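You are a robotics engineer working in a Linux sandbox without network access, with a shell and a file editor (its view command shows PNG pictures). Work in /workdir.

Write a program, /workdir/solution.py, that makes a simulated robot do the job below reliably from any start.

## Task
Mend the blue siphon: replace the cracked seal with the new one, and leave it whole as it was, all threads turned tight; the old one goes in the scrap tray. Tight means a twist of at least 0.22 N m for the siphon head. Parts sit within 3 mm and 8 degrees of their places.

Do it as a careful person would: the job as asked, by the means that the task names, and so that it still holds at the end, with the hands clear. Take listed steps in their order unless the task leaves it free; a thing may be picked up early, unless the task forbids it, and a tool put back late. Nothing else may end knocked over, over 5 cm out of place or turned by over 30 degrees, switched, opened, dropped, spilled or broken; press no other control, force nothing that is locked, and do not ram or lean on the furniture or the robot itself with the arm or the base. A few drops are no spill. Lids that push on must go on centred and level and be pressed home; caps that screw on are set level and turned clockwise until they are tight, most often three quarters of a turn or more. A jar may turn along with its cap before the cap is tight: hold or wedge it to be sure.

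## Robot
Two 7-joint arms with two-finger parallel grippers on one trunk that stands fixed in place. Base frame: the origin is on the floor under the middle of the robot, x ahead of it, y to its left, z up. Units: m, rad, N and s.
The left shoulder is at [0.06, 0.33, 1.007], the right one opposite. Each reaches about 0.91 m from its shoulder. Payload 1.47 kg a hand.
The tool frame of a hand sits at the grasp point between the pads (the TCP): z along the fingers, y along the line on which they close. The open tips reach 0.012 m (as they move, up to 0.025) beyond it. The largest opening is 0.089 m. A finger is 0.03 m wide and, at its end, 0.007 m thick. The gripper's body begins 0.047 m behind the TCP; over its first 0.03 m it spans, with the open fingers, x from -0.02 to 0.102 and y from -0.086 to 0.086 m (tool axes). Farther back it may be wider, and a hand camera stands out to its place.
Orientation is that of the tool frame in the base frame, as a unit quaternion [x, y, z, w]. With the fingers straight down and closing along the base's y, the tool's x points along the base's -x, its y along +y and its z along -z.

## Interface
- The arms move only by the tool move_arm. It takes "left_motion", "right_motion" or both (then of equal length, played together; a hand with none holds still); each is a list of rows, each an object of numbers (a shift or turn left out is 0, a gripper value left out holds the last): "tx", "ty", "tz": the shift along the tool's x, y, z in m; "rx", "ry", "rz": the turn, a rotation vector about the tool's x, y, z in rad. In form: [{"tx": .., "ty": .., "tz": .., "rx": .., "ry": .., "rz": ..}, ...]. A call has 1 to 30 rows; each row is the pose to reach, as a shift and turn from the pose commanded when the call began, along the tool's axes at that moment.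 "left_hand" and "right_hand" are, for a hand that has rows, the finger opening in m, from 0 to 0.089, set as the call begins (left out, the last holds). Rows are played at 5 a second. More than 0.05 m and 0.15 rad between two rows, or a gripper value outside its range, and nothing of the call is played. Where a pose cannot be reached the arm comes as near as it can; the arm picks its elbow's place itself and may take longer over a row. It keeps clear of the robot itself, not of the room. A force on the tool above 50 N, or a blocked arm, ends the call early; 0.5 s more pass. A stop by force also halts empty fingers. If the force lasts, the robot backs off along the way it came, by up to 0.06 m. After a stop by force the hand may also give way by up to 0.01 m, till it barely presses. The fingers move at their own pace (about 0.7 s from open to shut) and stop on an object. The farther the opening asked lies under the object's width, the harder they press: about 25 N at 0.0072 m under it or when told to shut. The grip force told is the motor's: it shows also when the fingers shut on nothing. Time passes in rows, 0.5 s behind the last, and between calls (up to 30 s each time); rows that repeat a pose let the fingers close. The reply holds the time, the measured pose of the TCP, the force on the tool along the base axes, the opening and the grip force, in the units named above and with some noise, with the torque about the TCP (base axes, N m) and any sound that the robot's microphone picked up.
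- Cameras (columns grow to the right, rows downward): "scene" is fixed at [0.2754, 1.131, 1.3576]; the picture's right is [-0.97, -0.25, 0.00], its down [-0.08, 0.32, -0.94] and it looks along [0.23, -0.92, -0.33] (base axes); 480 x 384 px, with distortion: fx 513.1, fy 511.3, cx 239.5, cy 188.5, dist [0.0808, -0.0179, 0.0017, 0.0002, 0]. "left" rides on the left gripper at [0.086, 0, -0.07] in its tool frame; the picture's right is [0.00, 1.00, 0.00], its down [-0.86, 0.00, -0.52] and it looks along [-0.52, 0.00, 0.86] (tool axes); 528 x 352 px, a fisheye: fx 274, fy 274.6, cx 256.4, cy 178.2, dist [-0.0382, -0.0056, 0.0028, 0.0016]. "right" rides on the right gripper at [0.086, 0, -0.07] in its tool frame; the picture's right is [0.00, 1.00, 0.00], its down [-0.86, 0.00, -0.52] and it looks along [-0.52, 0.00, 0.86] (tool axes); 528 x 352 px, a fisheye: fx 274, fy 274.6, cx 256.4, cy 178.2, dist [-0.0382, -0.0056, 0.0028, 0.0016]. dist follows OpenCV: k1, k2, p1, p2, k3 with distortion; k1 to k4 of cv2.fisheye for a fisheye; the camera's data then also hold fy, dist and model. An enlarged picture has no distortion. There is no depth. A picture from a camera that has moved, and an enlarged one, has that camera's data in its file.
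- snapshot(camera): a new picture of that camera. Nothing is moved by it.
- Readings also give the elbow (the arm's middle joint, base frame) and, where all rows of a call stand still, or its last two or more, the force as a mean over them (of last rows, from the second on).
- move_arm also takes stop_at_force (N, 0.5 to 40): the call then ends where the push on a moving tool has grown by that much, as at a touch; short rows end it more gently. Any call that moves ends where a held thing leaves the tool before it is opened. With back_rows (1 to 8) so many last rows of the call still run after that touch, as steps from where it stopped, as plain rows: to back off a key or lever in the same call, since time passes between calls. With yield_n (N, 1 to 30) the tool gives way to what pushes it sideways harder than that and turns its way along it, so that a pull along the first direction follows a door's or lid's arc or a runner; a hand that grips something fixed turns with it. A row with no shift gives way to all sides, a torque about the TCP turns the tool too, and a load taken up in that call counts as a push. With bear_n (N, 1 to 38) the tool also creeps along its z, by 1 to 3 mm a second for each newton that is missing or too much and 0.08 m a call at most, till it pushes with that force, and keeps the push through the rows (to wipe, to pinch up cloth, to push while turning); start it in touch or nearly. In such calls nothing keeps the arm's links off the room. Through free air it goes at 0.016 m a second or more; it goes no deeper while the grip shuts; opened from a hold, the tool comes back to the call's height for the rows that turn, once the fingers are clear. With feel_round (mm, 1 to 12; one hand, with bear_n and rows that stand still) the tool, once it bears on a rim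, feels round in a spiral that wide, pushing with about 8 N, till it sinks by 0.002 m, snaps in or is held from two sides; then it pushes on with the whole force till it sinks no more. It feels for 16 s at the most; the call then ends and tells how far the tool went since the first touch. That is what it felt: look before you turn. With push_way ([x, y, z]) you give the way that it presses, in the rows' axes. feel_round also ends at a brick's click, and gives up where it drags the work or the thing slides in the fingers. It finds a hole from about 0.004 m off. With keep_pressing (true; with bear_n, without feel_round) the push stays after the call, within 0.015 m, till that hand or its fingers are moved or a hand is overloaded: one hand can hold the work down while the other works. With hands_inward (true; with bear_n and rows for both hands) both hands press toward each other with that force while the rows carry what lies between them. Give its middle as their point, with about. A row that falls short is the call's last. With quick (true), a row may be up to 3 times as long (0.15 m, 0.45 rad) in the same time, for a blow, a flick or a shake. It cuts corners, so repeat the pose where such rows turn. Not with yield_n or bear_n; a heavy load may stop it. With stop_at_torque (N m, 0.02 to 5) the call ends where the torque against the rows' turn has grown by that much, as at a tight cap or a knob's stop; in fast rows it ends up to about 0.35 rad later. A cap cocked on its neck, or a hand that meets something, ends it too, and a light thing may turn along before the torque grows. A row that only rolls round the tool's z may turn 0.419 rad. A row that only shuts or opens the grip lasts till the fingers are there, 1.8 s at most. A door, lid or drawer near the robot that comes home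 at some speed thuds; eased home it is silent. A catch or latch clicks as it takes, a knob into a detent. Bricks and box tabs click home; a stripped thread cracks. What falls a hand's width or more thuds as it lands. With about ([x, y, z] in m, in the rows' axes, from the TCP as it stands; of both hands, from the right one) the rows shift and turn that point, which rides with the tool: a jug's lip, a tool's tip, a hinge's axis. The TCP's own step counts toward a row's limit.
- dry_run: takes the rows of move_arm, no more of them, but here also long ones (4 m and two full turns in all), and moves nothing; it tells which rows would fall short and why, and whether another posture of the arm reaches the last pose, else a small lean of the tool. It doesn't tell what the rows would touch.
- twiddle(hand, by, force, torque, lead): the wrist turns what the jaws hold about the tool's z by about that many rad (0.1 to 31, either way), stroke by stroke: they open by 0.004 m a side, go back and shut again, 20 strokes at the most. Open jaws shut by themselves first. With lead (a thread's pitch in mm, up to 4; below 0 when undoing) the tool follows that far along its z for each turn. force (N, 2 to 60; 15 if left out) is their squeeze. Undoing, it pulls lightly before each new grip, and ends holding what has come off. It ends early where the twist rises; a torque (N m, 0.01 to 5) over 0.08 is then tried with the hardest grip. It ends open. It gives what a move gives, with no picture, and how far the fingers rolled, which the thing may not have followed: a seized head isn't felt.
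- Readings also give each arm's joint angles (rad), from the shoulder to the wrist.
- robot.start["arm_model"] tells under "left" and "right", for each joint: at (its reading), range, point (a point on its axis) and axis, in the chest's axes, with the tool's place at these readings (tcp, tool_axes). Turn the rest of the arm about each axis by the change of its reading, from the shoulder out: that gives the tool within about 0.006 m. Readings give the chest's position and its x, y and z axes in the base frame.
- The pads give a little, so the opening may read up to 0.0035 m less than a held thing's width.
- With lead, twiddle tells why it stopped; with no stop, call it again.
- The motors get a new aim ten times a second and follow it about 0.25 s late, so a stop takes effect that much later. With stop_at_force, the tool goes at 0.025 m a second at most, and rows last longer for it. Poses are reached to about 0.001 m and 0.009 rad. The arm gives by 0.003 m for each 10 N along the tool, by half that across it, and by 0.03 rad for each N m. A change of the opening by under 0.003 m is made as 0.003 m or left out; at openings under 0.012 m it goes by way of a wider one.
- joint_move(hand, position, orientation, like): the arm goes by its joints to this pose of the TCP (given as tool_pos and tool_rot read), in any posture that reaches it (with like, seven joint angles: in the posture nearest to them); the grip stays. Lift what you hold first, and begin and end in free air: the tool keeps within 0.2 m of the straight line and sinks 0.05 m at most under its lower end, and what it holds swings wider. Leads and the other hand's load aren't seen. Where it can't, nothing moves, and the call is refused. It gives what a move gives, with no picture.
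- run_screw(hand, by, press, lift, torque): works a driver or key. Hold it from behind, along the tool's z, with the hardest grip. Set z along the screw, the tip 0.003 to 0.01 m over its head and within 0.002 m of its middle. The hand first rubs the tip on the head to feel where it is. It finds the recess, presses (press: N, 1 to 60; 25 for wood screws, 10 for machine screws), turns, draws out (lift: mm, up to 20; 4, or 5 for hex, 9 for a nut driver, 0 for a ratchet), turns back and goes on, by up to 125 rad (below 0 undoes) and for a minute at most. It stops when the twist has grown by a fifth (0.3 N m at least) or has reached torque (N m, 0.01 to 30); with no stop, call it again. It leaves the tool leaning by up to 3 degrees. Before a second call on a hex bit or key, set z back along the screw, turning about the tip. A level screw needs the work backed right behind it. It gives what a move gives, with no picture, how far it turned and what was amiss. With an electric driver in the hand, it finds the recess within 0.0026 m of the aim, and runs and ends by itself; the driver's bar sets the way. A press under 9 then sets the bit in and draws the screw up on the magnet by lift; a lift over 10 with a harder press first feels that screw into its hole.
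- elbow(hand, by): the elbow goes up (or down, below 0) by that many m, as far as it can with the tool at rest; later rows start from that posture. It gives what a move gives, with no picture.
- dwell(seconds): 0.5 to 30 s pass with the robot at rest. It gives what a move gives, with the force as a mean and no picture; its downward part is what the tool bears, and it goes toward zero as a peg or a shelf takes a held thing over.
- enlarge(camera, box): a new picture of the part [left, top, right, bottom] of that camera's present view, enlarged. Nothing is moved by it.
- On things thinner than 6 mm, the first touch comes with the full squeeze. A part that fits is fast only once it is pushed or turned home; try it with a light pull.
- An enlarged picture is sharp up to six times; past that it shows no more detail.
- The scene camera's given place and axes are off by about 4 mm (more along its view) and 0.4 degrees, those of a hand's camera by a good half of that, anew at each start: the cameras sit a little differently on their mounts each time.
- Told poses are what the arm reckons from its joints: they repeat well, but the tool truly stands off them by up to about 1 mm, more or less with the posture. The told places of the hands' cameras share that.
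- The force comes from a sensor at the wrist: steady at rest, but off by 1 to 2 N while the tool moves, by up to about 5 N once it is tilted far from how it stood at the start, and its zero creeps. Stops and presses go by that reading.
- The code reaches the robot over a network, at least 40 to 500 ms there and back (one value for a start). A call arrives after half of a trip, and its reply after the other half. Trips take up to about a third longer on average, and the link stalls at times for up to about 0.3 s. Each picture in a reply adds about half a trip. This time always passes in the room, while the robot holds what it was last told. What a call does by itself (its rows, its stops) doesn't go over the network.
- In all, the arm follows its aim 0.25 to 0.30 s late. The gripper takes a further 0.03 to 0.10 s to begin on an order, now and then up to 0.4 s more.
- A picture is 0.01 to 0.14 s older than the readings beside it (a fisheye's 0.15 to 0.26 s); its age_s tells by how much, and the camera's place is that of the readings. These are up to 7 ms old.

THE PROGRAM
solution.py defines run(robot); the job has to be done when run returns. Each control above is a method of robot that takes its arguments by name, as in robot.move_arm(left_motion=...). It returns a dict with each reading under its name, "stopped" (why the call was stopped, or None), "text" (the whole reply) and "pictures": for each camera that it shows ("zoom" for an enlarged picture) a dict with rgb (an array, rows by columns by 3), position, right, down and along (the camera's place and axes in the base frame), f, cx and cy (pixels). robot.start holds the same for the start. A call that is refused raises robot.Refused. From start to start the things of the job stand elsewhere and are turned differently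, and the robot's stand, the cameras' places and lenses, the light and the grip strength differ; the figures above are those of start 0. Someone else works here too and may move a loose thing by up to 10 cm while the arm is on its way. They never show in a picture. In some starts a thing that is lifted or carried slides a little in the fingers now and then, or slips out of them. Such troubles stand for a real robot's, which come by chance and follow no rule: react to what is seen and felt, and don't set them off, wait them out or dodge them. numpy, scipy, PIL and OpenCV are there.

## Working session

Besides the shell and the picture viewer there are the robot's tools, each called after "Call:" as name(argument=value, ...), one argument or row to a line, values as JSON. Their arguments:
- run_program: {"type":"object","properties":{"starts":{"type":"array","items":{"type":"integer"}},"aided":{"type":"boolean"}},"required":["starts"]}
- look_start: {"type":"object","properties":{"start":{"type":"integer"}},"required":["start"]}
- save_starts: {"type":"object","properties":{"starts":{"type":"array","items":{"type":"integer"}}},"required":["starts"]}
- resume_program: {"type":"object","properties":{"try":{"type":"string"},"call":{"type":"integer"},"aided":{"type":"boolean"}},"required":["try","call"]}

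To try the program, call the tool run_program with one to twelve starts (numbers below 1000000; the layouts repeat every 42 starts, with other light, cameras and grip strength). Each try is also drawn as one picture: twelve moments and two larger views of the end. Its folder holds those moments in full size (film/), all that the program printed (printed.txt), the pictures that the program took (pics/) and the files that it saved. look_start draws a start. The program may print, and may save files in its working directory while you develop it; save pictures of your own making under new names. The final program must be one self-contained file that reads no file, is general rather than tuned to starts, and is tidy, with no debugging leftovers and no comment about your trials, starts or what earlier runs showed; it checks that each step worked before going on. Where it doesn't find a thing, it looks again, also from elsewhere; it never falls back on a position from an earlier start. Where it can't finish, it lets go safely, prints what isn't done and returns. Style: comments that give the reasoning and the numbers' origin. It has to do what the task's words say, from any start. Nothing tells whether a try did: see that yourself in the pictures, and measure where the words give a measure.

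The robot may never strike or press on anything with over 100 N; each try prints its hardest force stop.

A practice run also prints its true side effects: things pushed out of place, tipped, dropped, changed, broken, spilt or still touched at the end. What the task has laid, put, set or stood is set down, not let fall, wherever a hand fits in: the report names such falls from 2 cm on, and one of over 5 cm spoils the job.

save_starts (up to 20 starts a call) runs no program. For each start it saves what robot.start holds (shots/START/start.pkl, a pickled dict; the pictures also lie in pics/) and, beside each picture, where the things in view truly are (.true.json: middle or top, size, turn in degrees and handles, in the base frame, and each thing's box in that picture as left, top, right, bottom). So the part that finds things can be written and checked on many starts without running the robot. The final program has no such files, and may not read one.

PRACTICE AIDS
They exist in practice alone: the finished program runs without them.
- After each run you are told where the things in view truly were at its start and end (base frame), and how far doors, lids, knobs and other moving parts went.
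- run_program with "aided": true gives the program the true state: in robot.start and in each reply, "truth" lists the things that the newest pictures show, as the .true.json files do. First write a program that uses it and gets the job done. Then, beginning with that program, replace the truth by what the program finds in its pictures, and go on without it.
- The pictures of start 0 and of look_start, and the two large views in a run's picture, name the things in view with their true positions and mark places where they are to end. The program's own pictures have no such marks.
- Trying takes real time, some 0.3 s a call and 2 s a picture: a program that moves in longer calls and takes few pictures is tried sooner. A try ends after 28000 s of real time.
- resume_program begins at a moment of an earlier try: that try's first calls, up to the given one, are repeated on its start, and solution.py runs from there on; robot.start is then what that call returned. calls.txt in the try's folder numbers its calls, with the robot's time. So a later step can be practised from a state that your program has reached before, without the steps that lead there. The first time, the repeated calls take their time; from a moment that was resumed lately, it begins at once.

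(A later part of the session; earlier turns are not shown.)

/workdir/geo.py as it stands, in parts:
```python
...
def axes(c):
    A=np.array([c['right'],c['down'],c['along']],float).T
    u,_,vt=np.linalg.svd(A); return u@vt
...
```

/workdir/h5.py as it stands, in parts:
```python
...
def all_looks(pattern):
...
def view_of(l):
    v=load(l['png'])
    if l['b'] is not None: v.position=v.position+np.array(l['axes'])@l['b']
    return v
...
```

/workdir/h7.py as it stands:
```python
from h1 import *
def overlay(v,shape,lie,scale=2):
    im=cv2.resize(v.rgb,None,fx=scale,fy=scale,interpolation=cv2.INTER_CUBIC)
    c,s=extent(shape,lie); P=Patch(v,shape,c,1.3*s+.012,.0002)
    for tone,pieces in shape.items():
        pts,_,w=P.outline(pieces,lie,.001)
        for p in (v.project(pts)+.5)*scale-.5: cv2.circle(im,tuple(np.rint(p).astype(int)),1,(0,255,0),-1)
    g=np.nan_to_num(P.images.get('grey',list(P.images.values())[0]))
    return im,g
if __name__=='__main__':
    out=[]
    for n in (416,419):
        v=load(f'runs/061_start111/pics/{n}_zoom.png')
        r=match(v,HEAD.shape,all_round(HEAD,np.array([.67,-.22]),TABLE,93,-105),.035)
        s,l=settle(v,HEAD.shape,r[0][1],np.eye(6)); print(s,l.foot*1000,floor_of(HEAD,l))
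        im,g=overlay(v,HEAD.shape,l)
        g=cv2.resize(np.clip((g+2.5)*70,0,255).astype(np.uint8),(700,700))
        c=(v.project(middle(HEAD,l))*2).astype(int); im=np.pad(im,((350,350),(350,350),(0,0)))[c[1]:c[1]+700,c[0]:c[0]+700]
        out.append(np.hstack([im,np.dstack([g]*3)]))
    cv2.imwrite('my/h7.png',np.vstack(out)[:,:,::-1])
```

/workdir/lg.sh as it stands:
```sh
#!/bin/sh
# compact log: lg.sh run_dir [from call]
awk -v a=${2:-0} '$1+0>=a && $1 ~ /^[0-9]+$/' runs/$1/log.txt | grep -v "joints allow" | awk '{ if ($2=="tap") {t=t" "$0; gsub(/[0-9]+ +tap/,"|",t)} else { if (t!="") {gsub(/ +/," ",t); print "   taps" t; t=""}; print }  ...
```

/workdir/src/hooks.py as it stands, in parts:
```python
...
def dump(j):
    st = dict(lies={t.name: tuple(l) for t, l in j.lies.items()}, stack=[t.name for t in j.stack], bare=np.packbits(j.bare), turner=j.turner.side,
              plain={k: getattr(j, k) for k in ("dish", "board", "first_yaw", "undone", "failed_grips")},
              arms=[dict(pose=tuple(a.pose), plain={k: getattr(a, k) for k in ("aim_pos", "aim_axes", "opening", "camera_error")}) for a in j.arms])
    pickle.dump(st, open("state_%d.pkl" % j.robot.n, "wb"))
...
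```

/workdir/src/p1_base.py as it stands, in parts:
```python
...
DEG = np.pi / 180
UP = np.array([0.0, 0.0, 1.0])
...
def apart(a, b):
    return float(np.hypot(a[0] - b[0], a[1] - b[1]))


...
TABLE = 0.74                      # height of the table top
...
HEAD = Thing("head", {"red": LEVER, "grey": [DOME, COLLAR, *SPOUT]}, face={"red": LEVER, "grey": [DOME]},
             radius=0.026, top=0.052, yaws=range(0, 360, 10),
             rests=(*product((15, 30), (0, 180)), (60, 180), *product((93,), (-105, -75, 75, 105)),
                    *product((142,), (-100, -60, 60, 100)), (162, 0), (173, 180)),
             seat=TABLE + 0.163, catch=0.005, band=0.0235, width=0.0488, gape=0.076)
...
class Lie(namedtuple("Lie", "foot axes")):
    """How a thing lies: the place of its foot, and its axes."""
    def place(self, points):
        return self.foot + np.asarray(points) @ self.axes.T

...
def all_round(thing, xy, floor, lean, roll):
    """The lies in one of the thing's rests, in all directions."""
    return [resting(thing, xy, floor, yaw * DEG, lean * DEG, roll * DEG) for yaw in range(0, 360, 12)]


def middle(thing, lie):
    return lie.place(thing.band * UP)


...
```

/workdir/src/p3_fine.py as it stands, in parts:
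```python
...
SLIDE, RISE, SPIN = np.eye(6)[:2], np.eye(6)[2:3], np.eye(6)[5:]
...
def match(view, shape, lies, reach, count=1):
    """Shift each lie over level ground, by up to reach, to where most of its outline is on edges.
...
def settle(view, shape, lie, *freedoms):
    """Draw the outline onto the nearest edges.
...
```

```bash
cd /workdir; for s in 1001 1002; do echo "=== $s"; sh lg.sh 062_start$s 105 250 | grep -v "lower"; done
```

```text
=== 1001
115 look r head yaw -64 [559.3 28.4 774.9] y -83.5 lean 0 q [0.9] dg [-1.1 -0.2 -0.1] err [-0.7 0.4 -0.1] -84.00 0
118 look r head yaw -64 [559.3 28.9 774.8] y -83.5 lean 0 q [0.91] dg [ 0. 0.4 -0.2] err [-0.7 0.9 -0.2] -84.00 0
121 look r head yaw -58 [559.3 28.5 775. ] y -83.5 lean 0 q [0.9] dg [-0. -0.4 -0. ] err [-0.7 0.5 -0. ] -84.00 0
129 take right head -> True
133 === dropped
139 look r head NONE ([0.723, -0.207, 0.772], 142)
142 look r head NONE ([0.723, -0.207, 0.772], 142)
145 scan right head -> [array([ 720.2, -208.4, 740. ])]
148 look r head yaw -104 [ 721.6 -207.6 772.5] y -82.9 lean 141 q [0.5] dg [-19.2 -6.5 59.8] err [-1.4 -0.6 0.5] 102.00 142
151 look r head yaw -194 [ 721.5 -207.1 772.5] y -82.7 lean 142 q [0.57] dg [-19. -5.8 60.1] err [-1.5 -0.1 0.5] 102.00 142
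151 recover -> None
151 choose_hand head table -> ('right', -161, 0)
154 look r head yaw -161 [ 721.4 -207.3 772.5] y -83.3 lean 141 q [0.57] dg [-0.6 -0.5 -0.5] err [-1.6 -0.3 0.5] 102.00 142
162 take right head -> True
173 look r head yaw -124 [ 780.1 -108.6 765.2] y -97.9 lean 92 q [0.34] dg [ -3.8 -23.4 26.3] err [-0.9 -1.6 0.2] 166.00 93
176 look r head yaw -204 [ 779.9 -108.1 765.2] y -93.5 lean 93 q [0.23] dg [ -3.8 -22.8 27.1] err [-1.1 -1.1 0.2] 166.00 93
176 move head table -> None
176 choose_hand head table -> ('right', -103, 20)
179 look r head yaw -113 [ 780.4 -108.6 765.2] y -94.2 lean 93 q [0.36] dg [ 0.5 -0.5 -0.6] err [-0.6 -1.6 0.2] 166.00 93
187 take right head -> True
199 look r head yaw -124 [ 761.8 -102.9 765.2] y -126.5 lean 92 q [0.38] dg [-38.1 -9.4 26.4] err [-1.2 -0.9 0.2] 137.00 93
202 look r head yaw -204 [ 761.9 -102. 764.8] y -133.1 lean 90 q [0.59] dg [-38.6 -7.9 24.8] err [-1.1 0. -0.2] 137.00 93
205 look r head yaw -104 [ 762.3 -103. 765.1] y -124.0 lean 92 q [0.18] dg [ 0.9 -1.4 0.8] err [-0.7 -1. 0.1] 137.00 93
205 move head table -> None
205 choose_hand head table -> []
205 choose_hand head table -> []
205 Traceback (most recent call last):
208 look r new seal yaw -104 [ 660.2 -210.8 753. ] y 11.2 lean 0 q [1.0] dg [ 0.2 -2.8 -0. ] err [-0.8 0.2 -0. ] -79.00 0
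214 look r new seal yaw -209 [ 659.6 -210.3 753.2] y 11.2 lean 0 q [1.0] dg [-0.6 0.4 0.2] err [-1.4 0.7 0.2] -79.00 0
224 take right new seal -> True
236 look r new seal yaw -221 [565.5 20.1 756.8] y 141.3 lean 90 q [0.26] dg [ 5.3 -6. 16.8] err [-1.5 1.1 0.8] -129.00 90
239 look r new seal yaw -131 [566.1 19.3 757. ] y 141.5 lean 91 q [0.0] dg [ 5.9 -6.8 17.2] err [-0.9 0.3 1. ] -129.00 90
239 === tumbled -0.02
242 look r new seal yaw -131 [565.5 19.7 756.9] y 140.7 lean 88 q [0.31] dg [-0.6 0.3 -0.7] err [-1.5 0.7 0.9] -129.00 90
248 look l new seal yaw 231 [565.5 22.3 756.9] y 141.2 lean 91 q [0.34] dg [0. 2.7 0.6] err [-1.5 3.3 0.9] -129.00 90
256 take left new seal -> True
267 look l new seal yaw 208 [565. 21.2 756.9] y 119.0 lean 91 q [0.28] dg [ 1.4 -6.1 17.1] err [-1. 3.2 0.9] -151.00 90
270 look l new seal yaw 118 [566.8 19. 756.8] y 118.7 lean 89 q [0.28] dg [ 3.2 -8.4 16.6] err [0.8 1. 0.8] -151.00 90
270 === tumbled 0.02
271 ! right [('right hand out of reach, approached as far as the arm can', 'row 14 (row 14: the arm would meet the other arm; short by 0.021 m and 0.0 rad)')]
273 untwist right [ 0.7 0.4 -0.2 1.1 0.1 1.7 2.7] -> [ 0.9 0.4 -0.5 1.1 0.2 1.7 2.6] [ 0. -0.9 0.8]
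274 ! right [('right hand out of reach, approached as far as the arm can', 'row 3 (row 3: the arm would meet the other arm; short by 0.03 m and 0.0 rad)')]
274 Traceback (most recent call last):
=== 1002
115 look l head yaw 314 [625.3 51.4 775.2] y -45.7 lean 0 q [0.86] dg [ 0.8 -0.4 0.2] err [ 0.3 -0.6 0.2] -46.00 0
118 look l head yaw 314 [625.2 51.6 774.9] y -45.7 lean 0 q [0.86] dg [-0.1 0.2 -0.1] err [ 0.2 -0.4 -0.1] -46.00 0
121 look l head yaw 289 [625. 51.6 775.1] y -45.7 lean 0 q [0.85] dg [-0.2 0. 0.1] err [-0. -0.4 0.1] -46.00 0
129 take left head -> True
132 === dropped
138 look l head NONE ([0.638, 0.092, 0.775], 0)
141 look l head yaw 154 [637.3 90.5 773.8] y -69.8 lean 0 q [0.76] dg [12.4 37.8 -1.2] err [-0.7 -1.5 -1.2] -70.00 0
144 look l head yaw 244 [637.8 90.5 774.9] y -69.6 lean 0 q [0.83] dg [ 0.4 0.4 -0.1] err [-0.2 -1.5 -0.1] -70.00 0
144 recover -> None
147 look l head yaw 244 [637.8 90.6 774.8] y -69.6 lean 0 q [0.88] dg [-0. 0. -0.2] err [-0.2 -1.4 -0.2] -70.00 0
150 look l head yaw 135 [637.5 90.9 774. ] y -69.6 lean 0 q [0.81] dg [-0.3 0.3 -1. ] err [-0.5 -1.1 -1. ] -70.00 0
158 take left head -> True
161 === dropped
167 look l head NONE ([0.588, 0.128, 0.771], 141)
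170 look l head NONE ([0.588, 0.128, 0.771], 141)
173 scan left head -> []
177 scan left head -> []
182 scan left head -> []
186 scan left head -> []
189 scan left head -> [array([589.4, 126.3, 740. ])]
192 look l head yaw 94 [588.6 126.6 772.7] y 2.2 lean 139 q [0.12] dg [ 4.7 -21.8 59.2] err [ 0.6 -1.4 1.7] -173.00 141
195 look l head yaw 4 [588.8 126. 772.6] y 1.4 lean 140 q [0.46] dg [ 5.3 -22.2 59.3] err [ 0.8 -2. 1.6] -173.00 141
195 recover -> None
195 choose_hand head table -> ('left', 285, -25)
200 look l head yaw 285 [588.2 125.7 772.5] y 2.7 lean 142 q [0.16] dg [-1.4 0.6 0.9] err [ 0.2 -2.3 1.5] -173.00 141
209 take left head -> True
221 look l head NONE ([0.688, 0.158, 0.765], 93)
224 look l head NONE ([0.688, 0.158, 0.765], 93)
227 scan left head -> [array([693.7, 166.3, 740. ])]
230 look l head yaw 244 [689.3 155.7 765. ] y 48.3 lean 96 q [0.26] dg [ 9.2 21.5 28.8] err [ 1.3 -2.3 0. ] 158.00 93
233 look l head yaw 154 [689.2 157.1 765. ] y 56.6 lean 93 q [0.36] dg [ 8.8 23.1 27.1] err [ 1.2 -0.9 -0. ] 158.00 93
233 move head table -> None
233 choose_hand head table -> ('left', 68, -25)
237 look l head yaw 68 [689.8 157.3 765.1] y -98.6 lean 94 q [0.29] dg [ 1.2 -0.1 0.6] err [ 1.8 -0.7 0.1] 158.00 93
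246 take left head -> True
258 look l head yaw 62 [625. 53. 775.] y 139.6 lean 0 q [0.76] dg [-7.5 20.7 -0. ] err [ 1. -2. -0.] 140.00 0
261 look l head yaw 62 [624.8 53.5 775.3] y 139.6 lean 0 q [0.82] dg [-0.2 0.5 0.3] err [ 0.8 -1.5 0.3] 140.00 0
261 move head table -> None
264 look l head yaw 62 [624.7 53.4 775.3] y 139.6 lean 0 q [0.82] dg [-0.1 -0.2 0.3] err [ 0.7 -1.6 0.3] 140.00 0
267 look l head yaw 115 [624.6 53.7 775.2] y 139.8 lean 0 q [0.85] dg [-0.1 0.2 0.2] err [ 0.6 -1.3 0.2] 140.00 0
275 take left head -> True
278 === dropped
284 look l head NONE ([0.67, 0.18, 0.765], 93)
287 look l head NONE ([0.67, 0.18, 0.765], 93)
290 scan left head -> [array([669.4, 172.5, 740. ])]
293 look l head yaw 94 [671. 179.3 765.1] y 92.8 lean 92 q [0.31] dg [-3.3 41.5 26.1] err [ 1. -0.7 0.1] -172.00 93
296 look l head yaw 4 [671.2 179. 765.1] y 89.0 lean 93 q [0.29] dg [-2.8 41.2 26.8] err [ 1.2 -1. 0.1] -172.00 93
299 look l head yaw 94 [670.3 179.7 765.1] y 102.8 lean 89 q [0.26] dg [-2. 0.6 -2.3] err [ 0.3 -0.3 0.1] -172.00 93
299 recover -> None
299 choose_hand head table -> ('left', 99, -25)
302 look l head yaw 99 [670.4 179.7 764.8] y 74.9 lean 96 q [0.27] dg [0.9 0.2 3. ] err [ 0.4 -0.3 -0.2] -172.00 93
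310 take left head -> True
320 look l head NONE ([0.616, -0.04, 0.765], 93)
323 look l head NONE ([0.616, -0.04, 0.765], 93)
326 scan left head -> [array([619.1, -28.2, 740. ])]
329 look l head yaw 62 [617.1 -40.3 765. ] y 81.4 lean 90 q [0.24] dg [ 3.1 22.6 25. ] err [ 1.1 -0.3 -0. ] 171.00 93
332 look l head yaw 152 [616.6 -39.9 764.9] y 70.4 lean 93 q [0.33] dg [ 3.2 22.8 27. ] err [ 0.6 0.1 -0.1] 171.00 93
332 move head table -> None
332 choose_hand head table -> ('left', 80, -25)
335 look l head yaw 80 [616.9 -39.7 764.9] y 67.6 lean 94 q [0.24] dg [0.6 0.2 0.1] err [ 0.9 0.3 -0.1] 171.00 93
343 take left head -> True
354 look l head yaw 62 [629.9 44.7 775.2] y 139.1 lean 0 q [0.77] dg [-2.2 12.2 0.2] err [ 0.9 -1.3 0.2] 139.00 0
357 look l head yaw 62 [629.8 44.4 775.6] y 139.2 lean 0 q [0.81] dg [-0.1 -0.4 0.6] err [ 0.8 -1.6 0.6] 139.00 0
357 move head table -> None
361 look l new seal yaw 62 [489.7 -0.5 752.6] y -37.5 lean 0 q [1.0] dg [ 1.7 -0.5 -0.4] err [ 0.7 -0.5 -0.4] -127.00 0
365 look l new seal yaw 62 [489.7 -0.4 752.6] y -37.5 lean 0 q [1.0] dg [ 0. 0.2 -0.4] err [ 0.7 -0.4 -0.4] -127.00 0
371 ! left stopped in row 4 (left hand): the held thing left the tool; the commanded pose is now the measured one []
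374 take left new seal -> True
385 look l new seal yaw 206 [628.2 -61.5 756.8] y -154.3 lean 90 q [0.25] dg [ 8.1 3.2 16.8] err [-0.8 -1.5 0.8] -64.00 90
388 look l new seal yaw 136 [628.6 -61.1 756.9] y -154.2 lean 91 q [0.0] dg [ 8.4 3.6 17. ] err [-0.4 -1.1 0.9] -64.00 90
388 === tumbled -0.01
391 look l new seal yaw 136 [628.3 -60.8 757. ] y -154.3 lean 91 q [0.25] dg [-0.3 0.3 0.2] err [-0.7 -0.8 1. ] -64.00 90
397 look r new seal NONE ([0.629, -0.06, 0.756], 90)
400 scan right new seal -> [array([628.5, -63.1, 740. ]), array([666.6, 37.5, 740. ])]
404 look r new seal yaw -224 [630.7 -61.6 757.2] y -154.9 lean 93 q [0.27] dg [10.4 5.3 17.7] err [ 1.7 -1.6 1.2] -64.00 90
409 look r new seal yaw -134 [631.4 -59.2 757.1] y -154.4 lean 92 q [0.24] dg [11. 7.7 17.5] err [2.4 0.8 1.1] -64.00 90
417 take right new seal -> True
428 look r new seal NONE ([0.608, -0.059, 0.756], 90)
431 look r new seal yaw -3 [607.4 -58.8 757.2] y -3.1 lean 93 q [0.23] dg [-9.9 -1.9 17.6] err [-0.6 0.2 1.2] -93.00 90
431 === tumbled -0.05
432 ! left [('left hand out of reach, approached as far as the arm can', 'row 16 (row 16: the arm would meet the other arm; short by 0.03 m and 0.035 rad)')]
433 ! left [('left hand out of reach, approached as far as the arm can', 'row 2 (row 2: the arm would meet the other arm; short by 0.029 m and 0.0 rad)')]
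435 untwist left [-0.4 -0.7 0.1 2.2 0.1 1.7 1.8] -> [-0.3 -0.7 0. 2.2 0. 1.7 1.9] [ 0.5 -0.4 -0.6]
436 ! left [('left hand out of reach, approached as far as the arm can', 'row 15 (row 15: the arm would meet the other arm; short by 0.026 m and 0.035 rad)')]
436 Traceback (most recent call last):
```

View /workdir/runs/062_start1002/film.png

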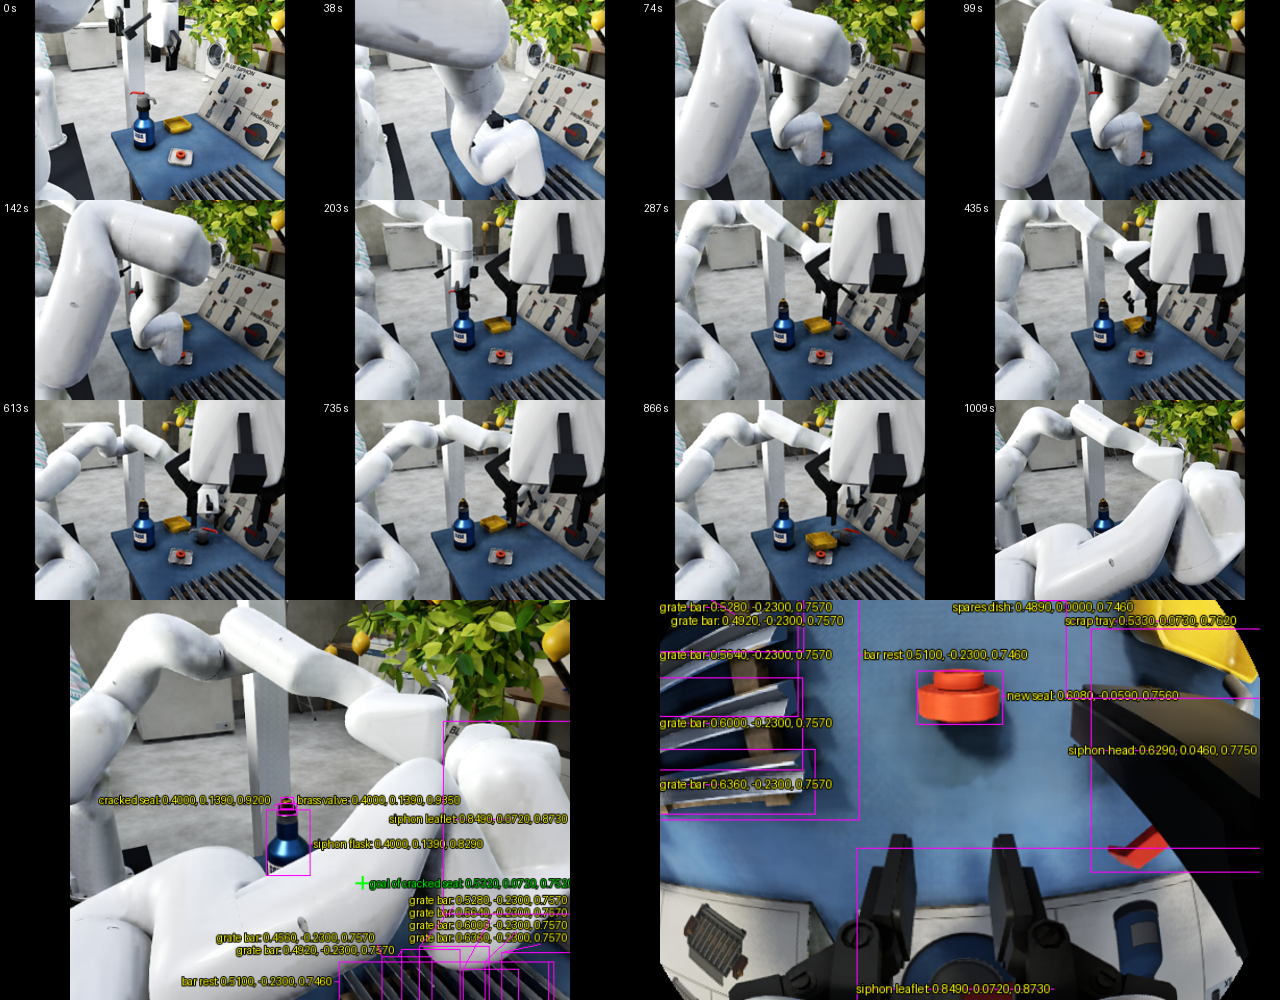

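```bash
cd /workdir; awk '$1>=303 && $1<=320' runs/062_start1002/moves.txt | cut -c1-170; python3 - <<'E'
from h5 import *
L=all_looks('runs/062_start1002')
print([(l['call'],l['png'][-12:-9]) for l in L if 270<l['call']<360])
E
ls runs/062_start1002/pics | grep png | tr '\n' ' '
```

```text
303 t735.3 l n4 [0.6683, 0.1963, 0.8446] yaw 97.9 tilt -25.0 F[-0.6, 0.3, 0.9] T[-0.12, -0.08, -0.05] w0.0763 0.1 q[0.162, 0.855, 0.318, 1.176, -0.613, 1.426, -0.85] el[0
306 t739.5 l n9 [0.668, 0.1961, 0.8049] yaw 97.9 tilt -25.0 F[-0.2, 0.0, 1.1] T[-0.06, -0.03, -0.01] w0.0763 0.1 q[0.164, 0.904, 0.304, 1.204, -0.627, 1.356, -0.819] el[0
307 t741.2 l n5 [0.6684, 0.1963, 0.7856] yaw 97.9 tilt -25.0 F[0.1, -0.1, 1.2] T[-0.08, -0.01, -0.01] w0.0763 0.0 q[0.166, 0.932, 0.297, 1.211, -0.635, 1.323, -0.805] el[
308 t743.1 l n4 [0.6682, 0.1965, 0.7853] yaw 97.8 tilt -25.0 F[-0.3, 0.0, 1.1] T[-0.01, -0.02, 0.01] w0.0532 10.5 q[0.166, 0.93, 0.297, 1.215, -0.635, 1.319, -0.803] el[0
309 t745.6 l n5 [0.6685, 0.1956, 0.7974] yaw 97.8 tilt -25.0 F[-0.3, 0.4, -0.4] T[-0.13, -0.09, -0.03] w0.0532 10.6 q[0.168, 0.915, 0.298, 1.208, -0.63, 1.34, -0.812] el[
310 t747.1 l n4 [0.6683, 0.1962, 0.83] yaw 97.9 tilt -25.0 F[-0.3, 0.4, -0.9] T[-0.09, -0.09, -0.02] w0.0532 11.2 q[0.168, 0.866, 0.305, 1.197, -0.614, 1.391, -0.836] el[
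311 t748.0 l n1 [0.6679, 0.1968, 0.8407] yaw 97.8 tilt -24.9 F[-0.1, 0.1, -0.7] T[-0.06, -0.06, -0.02] w0.0532 10.7 q[0.168, 0.85, 0.307, 1.192, -0.609, 1.407, -0.845] el
312 t751.1 l n8 [0.6401, 0.0488, 0.8395] yaw 62.7 tilt 19.9 F[-0.9, 0.4, -0.6] T[-0.02, -0.19, 0.03] w0.0532 10.8 q[-0.162, 0.92, 0.773, 1.332, -0.272, 1.105, -1.538] el[
313 t752.8 l n5 [0.6417, 0.0494, 0.833] yaw 62.4 tilt 55.1 F[-1.6, 1.3, 4.6] T[0.26, -0.09, 0.1] w0.0532 11.3 q[-0.323, 1.26, 0.963, 1.1, 0.026, 1.3, -1.82] el[0.347, 0.3
314 t754.0 l n9 [0.6411, 0.0484, 0.8319] yaw 62.5 tilt 55.0 F[-1.2, -0.1, -0.1] T[0.15, -0.23, 0.1] w0.0532 11.1 q[-0.323, 1.26, 0.962, 1.105, 0.026, 1.293, -1.822] el[0.
315 t755.7 l n4 [0.6402, 0.0486, 0.8325] yaw 62.4 tilt 55.0 F[-1.1, 0.0, 1.6] T[0.16, -0.19, 0.09] w0.0759 0.1 q[-0.321, 1.258, 0.96, 1.101, 0.028, 1.3, -1.815] el[0.3468
316 t757.5 l n6 [0.6632, 0.0918, 0.8667] yaw 62.4 tilt 55.0 F[-1.0, -0.1, 1.3] T[0.14, -0.15, 0.08] w0.0759 0.0 q[-0.309, 1.269, 0.953, 0.908, 0.028, 1.48, -1.813] el[0.3
317 t759.4 l n5 [0.6642, 0.0923, 0.8671] yaw 62.5 tilt 19.7 F[-1.1, 0.3, 0.9] T[-0.01, -0.18, 0.04] w0.0759 0.0 q[-0.197, 0.927, 0.77, 1.211, -0.264, 1.232, -1.609] el[0.
318 t760.7 l n3 [0.6583, 0.0811, 0.8564] yaw 62.3 tilt 0.3 F[-0.9, 0.0, 0.6] T[-0.01, -0.15, -0.01] w0.0759 0.2 q[-0.023, 0.819, 0.628, 1.314, -0.483, 1.162, -1.408] el[0
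[(284, '331'), (287, '334'), (293, '341'), (296, '344'), (299, '347'), (302, '350'), (320, '369'), (323, '372'), (329, '379'), (332, '382'), (335, '386'), (354, '405'), (357, '408')]
000_left.png 000_right.png 000_scene.png 008_zoom.png 013_zoom.png 018_zoom.png 022_zoom.png 028_zoom.png 036_zoom.png 051_zoom.png 067_zoom.png 082_zoom.png 097_zoom.png 112_zoom.png 145_zoom.png 148_zoom.png 151_zoom.png 154_zoom.png 170_zoom.png 174_zoom.png 177_zoom.png 180_zoom.png 184_zoom.png 187_zoom.png 202_zoom.png 206_zoom.png 209_zoom.png 214_zoom.png 220_zoom.png 225_zoom.png 228_zoom.png 232_zoom.png 235_zoom.png 241_zoom.png 245_zoom.png 263_zoom.png 267_zoom.png 270_zoom.png 274_zoom.png 277_zoom.png 281_zoom.png 286_zoom.png 304_zoom.png 307_zoom.png 310_zoom.png 313_zoom.png 316_zoom.png 331_zoom.png 334_zoom.png 337_zoom.png 341_zoom.png 344_zoom.png 347_zoom.png 350_zoom.png 354_zoom.png 369_zoom.png 372_zoom.png 376_zoom.png 379_zoom.png 382_zoom.png 386_zoom.png 389_zoom.png 405_zoom.png 408_zoom.png 413_zoom.png 417_zoom.png 420_zoom.png 437_zoom.png 441_zoom.png 444_zoom.png 450_zoom.png 453_zoom.png 457_zoom.png 462_zoom.png 465_zoom.png 482_zoom.png 485_zoom.png 
```

```bash
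cd /workdir; for s in 1003 1004; do echo "=== $s"; sh lg.sh 062_start$s 118 200 | grep -v "lower" | sed 's/ dg \[[^]]*\]//'; done
```

```text
=== 1003
118 look r head yaw -7 [581.4 6.9 775.6] y -36.8 lean 0 q [0.89] err [ 0.4 -0.1 0.6] -37.00 0
123 look r head yaw -72 [581.4 6.9 775.7] y -37.0 lean 0 q [0.88] err [ 0.4 -0.1 0.7] -37.00 0
131 take right head -> True
135 === dropped
141 look r head yaw -124 [ 837.3 -224. 776.3] y -70.1 lean 0 q [0.74] err [ 0.3 -1. 1.3] -70.00 0
144 look r head yaw -124 [ 837.5 -223.3 776.9] y -70.1 lean 0 q [0.76] err [ 0.5 -0.3 1.9] -70.00 0
144 recover -> None
147 look r head yaw -124 [ 837. -223.3 776.6] y -70.2 lean 0 q [0.76] err [ 0. -0.3 1.6] -70.00 0
147 Traceback (most recent call last):
150 look r new seal yaw -124 [ 691.6 -257.3 753.2] y 13.3 lean 0 q [1.0] err [ 0.6 -1.3 0.2] -76.00 0
154 look r new seal yaw -243 [ 691.7 -256.6 752.9] y 13.3 lean 0 q [1.0] err [ 0.7 -0.6 -0.1] -76.00 0
162 take right new seal -> True
174 look r new seal yaw -226 [635.1 -3.9 756.8] y 134.8 lean 90 q [0.28] err [0.1 0.1 0.8] -135.00 90
177 look r new seal yaw -306 [635.9 -3.9 757. ] y 134.4 lean 92 q [0.0] err [0.9 0.1 1. ] -135.00 90
177 === tumbled -0.03
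180 look r new seal yaw -306 [635.9 -4. 757.2] y 134.0 lean 93 q [0.0] err [0.9 0. 1.2] -135.00 90
184 untwist right [ 2.3 0.8 -2.8 2.2 0.2 1.7 1.6] -> [-0.3 -0.7 0. 2.2 0. 1.7 1.9] [0. 0.4 0.2]
189 look l new seal yaw 194 [635.1 -2.7 756.9] y 134.8 lean 91 q [0.0] err [0.1 1.3 0.9] -135.00 90
197 take left new seal -> True
208 look l new seal yaw 90 [638.8 -1.3 757. ] y 0.3 lean 91 q [0.23] err [ 1.8 -0.3 1. ] 90.00 90
211 look l new seal yaw -0 [637.9 -2.7 756.8] y -0.1 lean 90 q [0.3] err [ 0.9 -1.7 0.8] 90.00 90
211 === tumbled -0.00
212 ! right [('right hand out of reach, approached as far as the arm can', 'row 13 (row 13: the arm would meet the other arm; short by 0.025 m and 0.017 rad)')]
214 untwist right [ 0.2 0.6 0.5 0.9 -0.3 1.8 2.5] -> [ 0.6 0.5 -0.2 0.9 0.1 1.8 2.4] [ 0.4 -0.2 0.4]
215 ! right [('right hand out of reach, approached as far as the arm can', 'row 3 (row 3: the arm would meet the other arm; short by 0.022 m and 0.0 rad)')]
215 Traceback (most recent call last):
=== 1004
128 look r head yaw -87 [ 565.1 -216.9 775.3] y -86.6 lean 0 q [0.83] err [1.1 0.1 0.3] -87.00 0
131 look r head yaw -87 [ 564.9 -216.9 775.3] y -86.6 lean 0 q [0.85] err [0.9 0.1 0.3] -87.00 0
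134 look r head yaw -112 [ 565. -217.1 774.9] y -86.6 lean 0 q [0.84] err [ 1. -0.1 -0.1] -87.00 0
142 take right head -> True
145 === dropped
151 look r head NONE ([0.497, -0.222, 0.765], 92)
154 look r head NONE ([0.497, -0.222, 0.765], 92)
157 scan right head -> [array([ 492.2, -213. , 740. ])]
160 look r head yaw -107 [ 497.8 -224.1 765.4] y -105.3 lean 100 q [0.26] err [ 0.8 -2.1 0.4] 19.00 92
163 look r head yaw -17 [ 497.4 -222.3 765. ] y -87.2 lean 94 q [0.18] err [ 0.4 -0.3 0. ] 19.00 92
163 recover -> None
163 choose_hand head table -> ('right', -252, -25)
167 look r head yaw -252 [ 497.1 -221.6 764.9] y -69.4 lean 90 q [0.28] err [ 0.1 0.4 -0.1] 19.00 92
175 take right head -> True
184 look r head NONE ([0.676, -0.225, 0.775], 0)
187 look r head NONE ([0.676, -0.225, 0.775], 0)
190 scan right head -> [array([ 678.6, -220.1, 740. ])]
193 look r head yaw -107 [ 677.7 -225.4 775.5] y 176.6 lean 0 q [0.76] err [ 1.7 -0.4 0.5] 176.00 0
193 recover -> None
196 look r head yaw -107 [ 677.7 -225.5 775.5] y 176.6 lean 0 q [0.74] err [ 1.7 -0.5 0.5] 176.00 0
201 look r head yaw -28 [ 677.7 -225.1 775. ] y 176.2 lean 0 q [0.84] err [ 1.7 -0.1 0. ] 176.00 0
211 take right head -> True
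214 === dropped
220 look r head NONE ([0.557, -0.248, 0.765], 93)
223 look r head yaw -167 [ 557.6 -247.4 765.3] y 114.3 lean 93 q [0.2] err [0.6 0.6 0.3] -146.00 93
226 look r head yaw -77 [ 558.2 -247.7 765.2] y 114.4 lean 93 q [0.37] err [1.2 0.3 0.2] -146.00 93
226 recover -> None
226 choose_hand head table -> ('right', -237, -25)
229 look r head yaw -237 [ 557.3 -246.8 765.9] y -5.1 lean 91 q [0.28] err [0.3 1.2 0.9] -146.00 93
237 take right head -> True
248 look r head yaw -107 [ 569.2 -227.6 775.5] y -29.9 lean 0 q [0.84] err [0.2 0.4 0.5] -30.00 0
251 look r head yaw -107 [ 569.7 -227.7 775.5] y -29.9 lean 0 q [0.86] err [0.7 0.3 0.5] -30.00 0
251 move head table -> None
254 look r head yaw -107 [ 569.8 -227.8 775.7] y -29.9 lean 0 q [0.85] err [0.8 0.2 0.7] -30.00 0
257 look r head yaw -55 [ 569.6 -227.8 775.4] y -30.1 lean 0 q [0.89] err [0.6 0.2 0.4] -30.00 0
265 take right head -> True
268 === dropped
274 look r head NONE ([0.562, -0.087, 0.772], 142)
277 look r head NONE ([0.562, -0.087, 0.772], 142)
280 scan right head -> []
284 scan right head -> []
288 scan right head -> []
291 scan right head -> []
294 scan right head -> [array([564.1, -82. , 740. ])]
297 look r head yaw -77 [563.6 -86.8 772.5] y 100.0 lean 140 q [0.51] err [1.6 0.2 0.5] -75.00 142
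300 look r head yaw 3 [563.5 -86.3 772.5] y 100.4 lean 141 q [0.5] err [1.5 0.7 0.5] -75.00 142
300 recover -> None
300 choose_hand head table -> ('left', 22, -25)
308 look l head yaw 22 [562. -83.1 772.6] y 101.8 lean 142 q [0.17] err [0. 3.9 0.6] -75.00 142
317 take left head -> True
329 look l head NONE ([0.689, -0.223, 0.765], 93)
332 look l head NONE ([0.689, -0.223, 0.765], 93)
335 scan left head -> []
338 scan left head -> []
342 scan left head -> [array([ 702.6, -225.9, 740. ])]
347 look l head NONE ([0.689, -0.223, 0.765], 93)
352 look l head yaw 103 [ 688.1 -223.5 774.5] y -52.3 lean 107 q [0.2] err [-0.9 -0.5 9.5] 85.00 93
352 move head table -> None
352 choose_hand head table -> ('right', -9, -25)
360 look r head yaw -9 [ 690.8 -223.6 765. ] y -12.5 lean 92 q [0.31] err [ 1.8 -0.6 0. ] 85.00 93
369 take right head -> True
380 look r head yaw -77 [ 574.5 -227.9 775.4] y 5.4 lean 0 q [0.82] err [0.5 0.1 0.4] 5.00 0
383 look r head yaw -77 [ 574.9 -228.3 775.5] y 5.4 lean 0 q [0.83] err [ 0.9 -0.3 0.5] 5.00 0
383 move head table -> None
387 look r new seal yaw -77 [ 423.6 -196.1 752.8] y -15.7 lean 0 q [1.0] err [ 1.6 -1.1 -0.2] -108.00 0
391 look r new seal yaw -70 [ 423.7 -196.1 752.6] y -15.7 lean 0 q [1.0] err [ 1.7 -1.1 -0.4] -108.00 0
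399 take right new seal -> True
412 look r new seal yaw -235 [586. 42.8 756.8] y 125.6 lean 90 q [0.26] err [ 0. -0.2 -0.2] 36.00 90
417 look r new seal yaw -145 [586.6 42.1 757. ] y 125.9 lean 92 q [0.0] err [ 0.6 -0.9 0. ] 36.00 90
417 === tumbled -0.03
420 look r new seal yaw -135 [586.5 42.3 756.8] y 125.3 lean 89 q [0.3] err [ 0.5 -0.7 -0.2] 36.00 90
424 look r new seal yaw -235 [586.1 42.8 756.9] y 125.5 lean 90 q [0.2] err [ 0.1 -0.2 -0.1] 36.00 90
432 take right new seal -> True
443 look r new seal yaw -235 [587.7 44.4 748.5] y -180.0 lean 180 q [1.0] err [ 0.7 0.4 -0.5] -10.00 180
448 look r new seal yaw -145 [587.8 44.2 748.5] y -180.0 lean 180 q [1.0] err [ 0.8 0.2 -0.5] -10.00 180
448 === tumbled -1.00
448 choose_hand new seal table -> ('right', -75, -25)
452 look r new seal yaw -75 [588.1 44.5 748.5] y -180.0 lean 180 q [1.0] err [ 1.1 0.5 -0.5] -10.00 180
460 take right new seal -> True
462 ! right stopped in row 8 (right hand): the held thing left the tool; the commanded pose is now the measured one []
467 look r new seal NONE None
470 look r new seal NONE None
473 scan right new seal -> [array([682.4, 92.2, 740. ])]
476 look r new seal yaw -184 [684.3 93.2 748.5] y -180.0 lean 180 q [1.0]
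479 untwist right [-2.2 -0.8 2.1 0.7 0.7 1.9 -1. ] -> [ 0.5 0.6 0. 0.7 -0. 1.8 -0.8] [ 0.3 -0.6 -0.6]
482 look r new seal yaw -104 [684.8 93.4 748.5] y -180.0 lean 180 q [1.0]
482 recover -> None
482 choose_hand new seal table -> ('right', -6, -25)
485 look r new seal yaw -106 [684.8 93.2 748.5] y -180.0 lean 180 q [1.0]
493 take right new seal -> True
505 look r new seal yaw -235 [575.9 68.9 750.2] y -53.7 lean 0 q [1.0] err [ 0.9 -0.1 1.2] -18.00 0
508 look r new seal yaw -235 [575.9 69.1 750.3] y -53.7 lean 0 q [1.0] err [0.9 0.1 1.3] -18.00 0
508 move new seal table -> None
```

```bash
cd /workdir; awk '$1>=172 && $1<=181' runs/062_start1004/moves.txt | cut -c1-125; awk '$1>=457 && $1<=463' runs/062_start1004/moves.txt | cut -c1-125; cat > h9.py <<'E'
from h5 import *
from h7 import overlay
def one(l):
    v=view_of(l); g=Lie(np.array(l['guess']),np.array(l['gaxes'])); xy=middle(HEAD,g); fits=[]
    for rest in HEAD.rests:
        for score,lie in match(v,HEAD.shape,all_round(HEAD,xy,TABLE,*rest),.035)[:2]:
            if score>.35:
                s,t=settle(v,HEAD.shape,lie,SLIDE,np.eye(6)[3:])
                fits.append((s,score,match(v,HEAD.shape,[t],.002)[0][0],tuple(t),rest))
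    return fits
if __name__=='__main__':
    import pickle
    L=[l for l in all_looks('runs/062*') if l['kind']=='head' and l['truth'] and l['truth']['tilt']>40]
    with Pool() as P: R=P.map(one,L)
    pickle.dump((L,R),open('my/fallen.pkl','wb'))
    for l,f in zip(L,R):
        g=Lie(np.array(l['guess']),np.array(l['gaxes']))
        print(l['png'][14:18],l['call'],'tilt',l['truth']['tilt'],'d %.0f'%(apart(middle(HEAD,g),l['truth']['centre'])*1000),end=' ')
        for key in (0,2):
            if f:
                b=max(f,key=lambda x:x[key]); t=Lie(*b[3])
                print('| sh %.2f sc %.2f sc2 %.2f'%b[:3],b[4],'lean %.0f err %.0f'%(np.arccos(t.axes[2,2])/DEG,np.linalg.norm(t.place(.035*UP)-l['truth']['centre'])*1000),end=' ')
        print()
E
time python3 h9.py
```

```text
172 t391.9 r n5 [0.4908, -0.2054, 0.7823] yaw 109.0 tilt -24.8 F[0.1, -0.3, 0.4] T[0.01, 0.02, 0.02] w0.0759 0.1 q[-0.185, 0.
173 t398.3 r n4 [0.4909, -0.2055, 0.7825] yaw 109.0 tilt -24.7 F[0.1, -0.1, 0.4] T[0.0, 0.01, 0.03] w0.0505 2.4 q[-0.185, 0.3
174 t400.1 r n5 [0.4918, -0.2058, 0.7947] yaw 109.0 tilt -24.7 F[0.1, -0.1, -0.5] T[0.02, 0.02, 0.02] w0.05 2.2 q[-0.187, 0.3
175 t401.6 r n4 [0.4915, -0.2063, 0.8275] yaw 108.9 tilt -24.7 F[0.2, -0.2, -0.5] T[0.03, 0.04, 0.02] w0.05 2.6 q[-0.19, 0.23
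176 t406.3 r n19 [0.5593, -0.232, 0.8286] yaw -107.0 tilt 20.4 F[0.1, 0.1, -0.4] T[-0.05, 0.04, 0.02] w0.05 2.5 q[-0.616, 0.3
177 t408.2 r n5 [0.5593, -0.2327, 0.8278] yaw -107.0 tilt 55.2 F[0.9, -0.8, -1.3] T[0.1, 0.07, 0.16] w0.05 2.4 q[-1.166, 0.74
178 t410.6 r n8 [0.5588, -0.2327, 0.7877] yaw -106.9 tilt 55.3 F[0.8, -0.6, -1.3] T[0.09, 0.06, 0.13] w0.05 1.9 q[-1.105, 0.8
179 t412.6 r n6 [0.5577, -0.232, 0.8373] yaw -107.2 tilt 55.0 F[1.0, -0.4, -1.5] T[0.09, 0.08, 0.15] w0.05 2.3 q[-1.19, 0.716
180 t414.6 r n4 [0.5578, -0.2321, 0.8373] yaw -107.2 tilt 55.0 F[1.0, -0.5, -0.3] T[0.08, 0.08, 0.16] w0.0759 0.0 q[-1.19, 0.
181 t416.5 r n5 [0.5598, -0.2326, 0.849] yaw -107.1 tilt 20.0 F[-0.1, -0.2, 0.3] T[0.02, -0.01, 0.01] w0.0759 0.2 q[-0.663, 0
457 t1145.1 r n5 [0.5861, 0.0527, 0.7692] yaw -74.5 tilt -25.1 F[-1.3, 0.4, -0.4] T[-0.05, -0.18, 0.09] w0.0516 0.0 q[-1.967,
458 t1147.1 r n4 [0.5862, 0.0528, 0.7696] yaw -74.5 tilt -25.1 F[-1.1, 0.5, -0.2] T[-0.05, -0.16, 0.09] w0.0308 5.8 q[-1.967,
459 t1148.9 r n5 [0.5861, 0.0524, 0.7821] yaw -74.6 tilt -25.0 F[-1.5, 0.4, -0.6] T[-0.07, -0.21, 0.1] w0.0308 6.0 q[-1.963, 
460 t1150.5 r n4 [0.5863, 0.0522, 0.8148] yaw -74.7 tilt -25.1 F[-1.4, 0.1, -0.6] T[-0.04, -0.2, 0.1] w0.0308 5.9 q[-1.96, -1
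461 t1153.5 r n11 [0.5798, 0.0582, 0.8152] yaw -158.4 tilt -1.0 F[-0.7, 0.2, -0.2] T[-0.03, -0.11, 0.02] w0.0308 5.8 q[-1.918
462 t1155.8 r n10 [0.5769, 0.0603, 0.8148] yaw 146.1 tilt 14.3 F[-0.5, 0.1, -0.1] T[0.0, -0.09, 0.03] w0.0275 0.1 q[-1.667, -
463 t1157.8 r n6 [0.5768, 0.0601, 0.8656] yaw 146.1 tilt 14.3 F[-0.8, 0.3, 0.0] T[-0.03, -0.12, 0.04] w0.0275 0.0 q[-1.658, -
1001 139 tilt 142 d 101 
1001 142 tilt 142 d 101 
1001 148 tilt 142 d 3 | sh 0.51 sc 0.47 sc2 0.65 (142, 100) lean 141 err 2 | sh 0.51 sc 0.39 sc2 0.66 (142, 100) lean 141 err 2 
1001 151 tilt 142 d 3 | sh 0.57 sc 0.48 sc2 0.65 (142, 100) lean 142 err 2 | sh 0.57 sc 0.48 sc2 0.65 (142, 100) lean 142 err 2 
1001 154 tilt 142 d 9 | sh 0.57 sc 0.47 sc2 0.66 (142, 100) lean 141 err 2 | sh 0.56 sc 0.38 sc2 0.66 (142, 100) lean 141 err 2 
1001 173 tilt 93 d 13 | sh 0.58 sc 0.63 sc2 0.82 (93, 105) lean 92 err 2 | sh 0.55 sc 0.52 sc2 0.83 (93, 105) lean 91 err 2 
1001 176 tilt 93 d 13 | sh 0.57 sc 0.60 sc2 0.76 (93, 105) lean 93 err 2 | sh 0.55 sc 0.44 sc2 0.77 (93, 105) lean 93 err 2 
1001 179 tilt 93 d 13 | sh 0.63 sc 0.63 sc2 0.82 (93, 105) lean 93 err 2 | sh 0.62 sc 0.52 sc2 0.82 (93, 105) lean 92 err 2 
1001 199 tilt 93 d 22 | sh 0.60 sc 0.39 sc2 0.80 (93, 105) lean 92 err 2 | sh 0.56 sc 0.77 sc2 0.83 (93, 105) lean 92 err 2 
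1001 202 tilt 93 d 22 | sh 0.58 sc 0.71 sc2 0.81 (93, 105) lean 90 err 1 | sh 0.58 sc 0.71 sc2 0.81 (93, 105) lean 90 err 1 
1001 205 tilt 93 d 12 | sh 0.65 sc 0.81 sc2 0.83 (93, 105) lean 92 err 1 | sh 0.65 sc 0.81 sc2 0.83 (93, 105) lean 92 err 1 
1002 167 tilt 141 d 84 
1002 170 tilt 141 d 84 
1002 192 tilt 141 d 2 | sh 0.49 sc 0.48 sc2 0.60 (142, 100) lean 139 err 2 | sh 0.49 sc 0.48 sc2 0.60 (142, 100) lean 139 err 2 
1002 195 tilt 141 d 2 | sh 0.47 sc 0.51 sc2 0.64 (142, 100) lean 140 err 3 | sh 0.47 sc 0.51 sc2 0.64 (142, 100) lean 140 err 3 
1002 200 tilt 141 d 10 | sh 0.54 sc 0.40 sc2 0.69 (142, 100) lean 142 err 3 | sh 0.54 sc 0.40 sc2 0.69 (142, 100) lean 142 err 3 
1002 221 tilt 93 d 124 
1002 224 tilt 93 d 124 
1002 230 tilt 93 d 10 | sh 0.49 sc 0.40 sc2 0.71 (93, -105) lean 96 err 3 | sh 0.49 sc 0.40 sc2 0.71 (93, -105) lean 96 err 3 
1002 233 tilt 93 d 10 | sh 0.56 sc 0.43 sc2 0.69 (93, -105) lean 93 err 2 | sh 0.55 sc 0.58 sc2 0.69 (93, -105) lean 93 err 2 
1002 237 tilt 93 d 11 | sh 0.56 sc 0.57 sc2 0.72 (93, -75) lean 94 err 2 | sh 0.50 sc 0.65 sc2 0.79 (93, -105) lean 93 err 2 
1002 284 tilt 93 d 136 
1002 287 tilt 93 d 136 
1002 293 tilt 93 d 8 | sh 0.43 sc 0.70 sc2 0.81 (93, -105) lean 92 err 1 | sh 0.43 sc 0.70 sc2 0.81 (93, -105) lean 92 err 1 
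1002 296 tilt 93 d 8 | sh 0.44 sc 0.69 sc2 0.79 (93, -105) lean 93 err 2 | sh 0.44 sc 0.69 sc2 0.79 (93, -105) lean 93 err 2 
1002 299 tilt 93 d 10 | sh 0.43 sc 0.74 sc2 0.76 (93, -105) lean 89 err 0 | sh 0.43 sc 0.74 sc2 0.76 (93, -105) lean 89 err 0 
1002 302 tilt 93 d 11 | sh 0.47 sc 0.40 sc2 0.76 (93, -105) lean 96 err 1 | sh 0.41 sc 0.73 sc2 0.77 (93, -105) lean 90 err 0 
1002 320 tilt 93 d 73 
1002 323 tilt 93 d 73 
1002 329 tilt 93 d 12 | sh 0.51 sc 0.75 sc2 0.86 (93, -105) lean 90 err 1 | sh 0.51 sc 0.75 sc2 0.86 (93, -105) lean 90 err 1 
1002 332 tilt 93 d 12 | sh 0.58 sc 0.43 sc2 0.81 (93, -105) lean 93 err 1 | sh 0.58 sc 0.53 sc2 0.81 (93, -75) lean 93 err 1 
1002 335 tilt 93 d 12 | sh 0.51 sc 0.53 sc2 0.90 (93, -105) lean 94 err 1 | sh 0.45 sc 0.78 sc2 0.90 (93, -105) lean 92 err 1 
1004 151 tilt 92 d 67 
1004 154 tilt 92 d 67 
1004 160 tilt 92 d 10 | sh 0.50 sc 0.80 sc2 0.82 (93, 75) lean 100 err 2 | sh 0.50 sc 0.80 sc2 0.82 (93, 75) lean 100 err 2 
1004 163 tilt 92 d 10 | sh 0.49 sc 0.81 sc2 0.83 (93, 75) lean 94 err 1 | sh 0.49 sc 0.81 sc2 0.83 (93, 75) lean 94 err 1 
1004 167 tilt 92 d 11 | sh 0.52 sc 0.79 sc2 0.81 (93, 75) lean 90 err 0 | sh 0.52 sc 0.79 sc2 0.81 (93, 75) lean 90 err 0 
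1004 220 tilt 93 d 34 | sh 0.37 sc 0.49 sc2 0.67 (93, -105) lean 94 err 2 | sh 0.37 sc 0.49 sc2 0.67 (93, -105) lean 94 err 2 
1004 223 tilt 93 d 34 | sh 0.44 sc 0.57 sc2 0.69 (93, -105) lean 93 err 1 | sh 0.42 sc 0.53 sc2 0.71 (93, -105) lean 92 err 1 
1004 226 tilt 93 d 12 | sh 0.56 sc 0.60 sc2 0.71 (93, -105) lean 93 err 1 | sh 0.56 sc 0.60 sc2 0.71 (93, -105) lean 93 err 1 
1004 229 tilt 93 d 11 | sh 0.53 sc 0.44 sc2 0.73 (93, -75) lean 91 err 2 | sh 0.52 sc 0.51 sc2 0.86 (93, -105) lean 93 err 2 
1004 274 tilt 142 d 129 
1004 277 tilt 142 d 129 
1004 297 tilt 142 d 5 | sh 0.51 sc 0.65 sc2 0.66 (142, 100) lean 140 err 2 | sh 0.51 sc 0.65 sc2 0.66 (142, 100) lean 140 err 2 
1004 300 tilt 142 d 5 | sh 0.50 sc 0.64 sc2 0.67 (142, 100) lean 141 err 2 | sh 0.50 sc 0.64 sc2 0.67 (142, 100) lean 141 err 2 
1004 308 tilt 142 d 9 | sh 0.39 sc 0.62 sc2 0.64 (142, 100) lean 142 err 4 | sh 0.39 sc 0.62 sc2 0.64 (142, 100) lean 142 err 4 
1004 329 tilt 93 d 125 
1004 332 tilt 93 d 125 
1004 347 tilt 93 d 14 | sh 0.36 sc 0.40 sc2 0.59 (142, -60) lean 119 err 10 | sh 0.35 sc 0.60 sc2 0.79 (93, -105) lean 89 err 2 
1004 352 tilt 93 d 14 | sh 0.41 sc 0.41 sc2 0.71 (142, -100) lean 107 err 10 | sh 0.35 sc 0.60 sc2 0.76 (93, -105) lean 89 err 1 
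1004 360 tilt 93 d 10 | sh 0.48 sc 0.51 sc2 0.79 (93, -105) lean 92 err 2 | sh 0.48 sc 0.51 sc2 0.79 (93, -105) lean 92 err 2 
real	3m21.162s
user	5m53.525s
sys	0m13.779s
```

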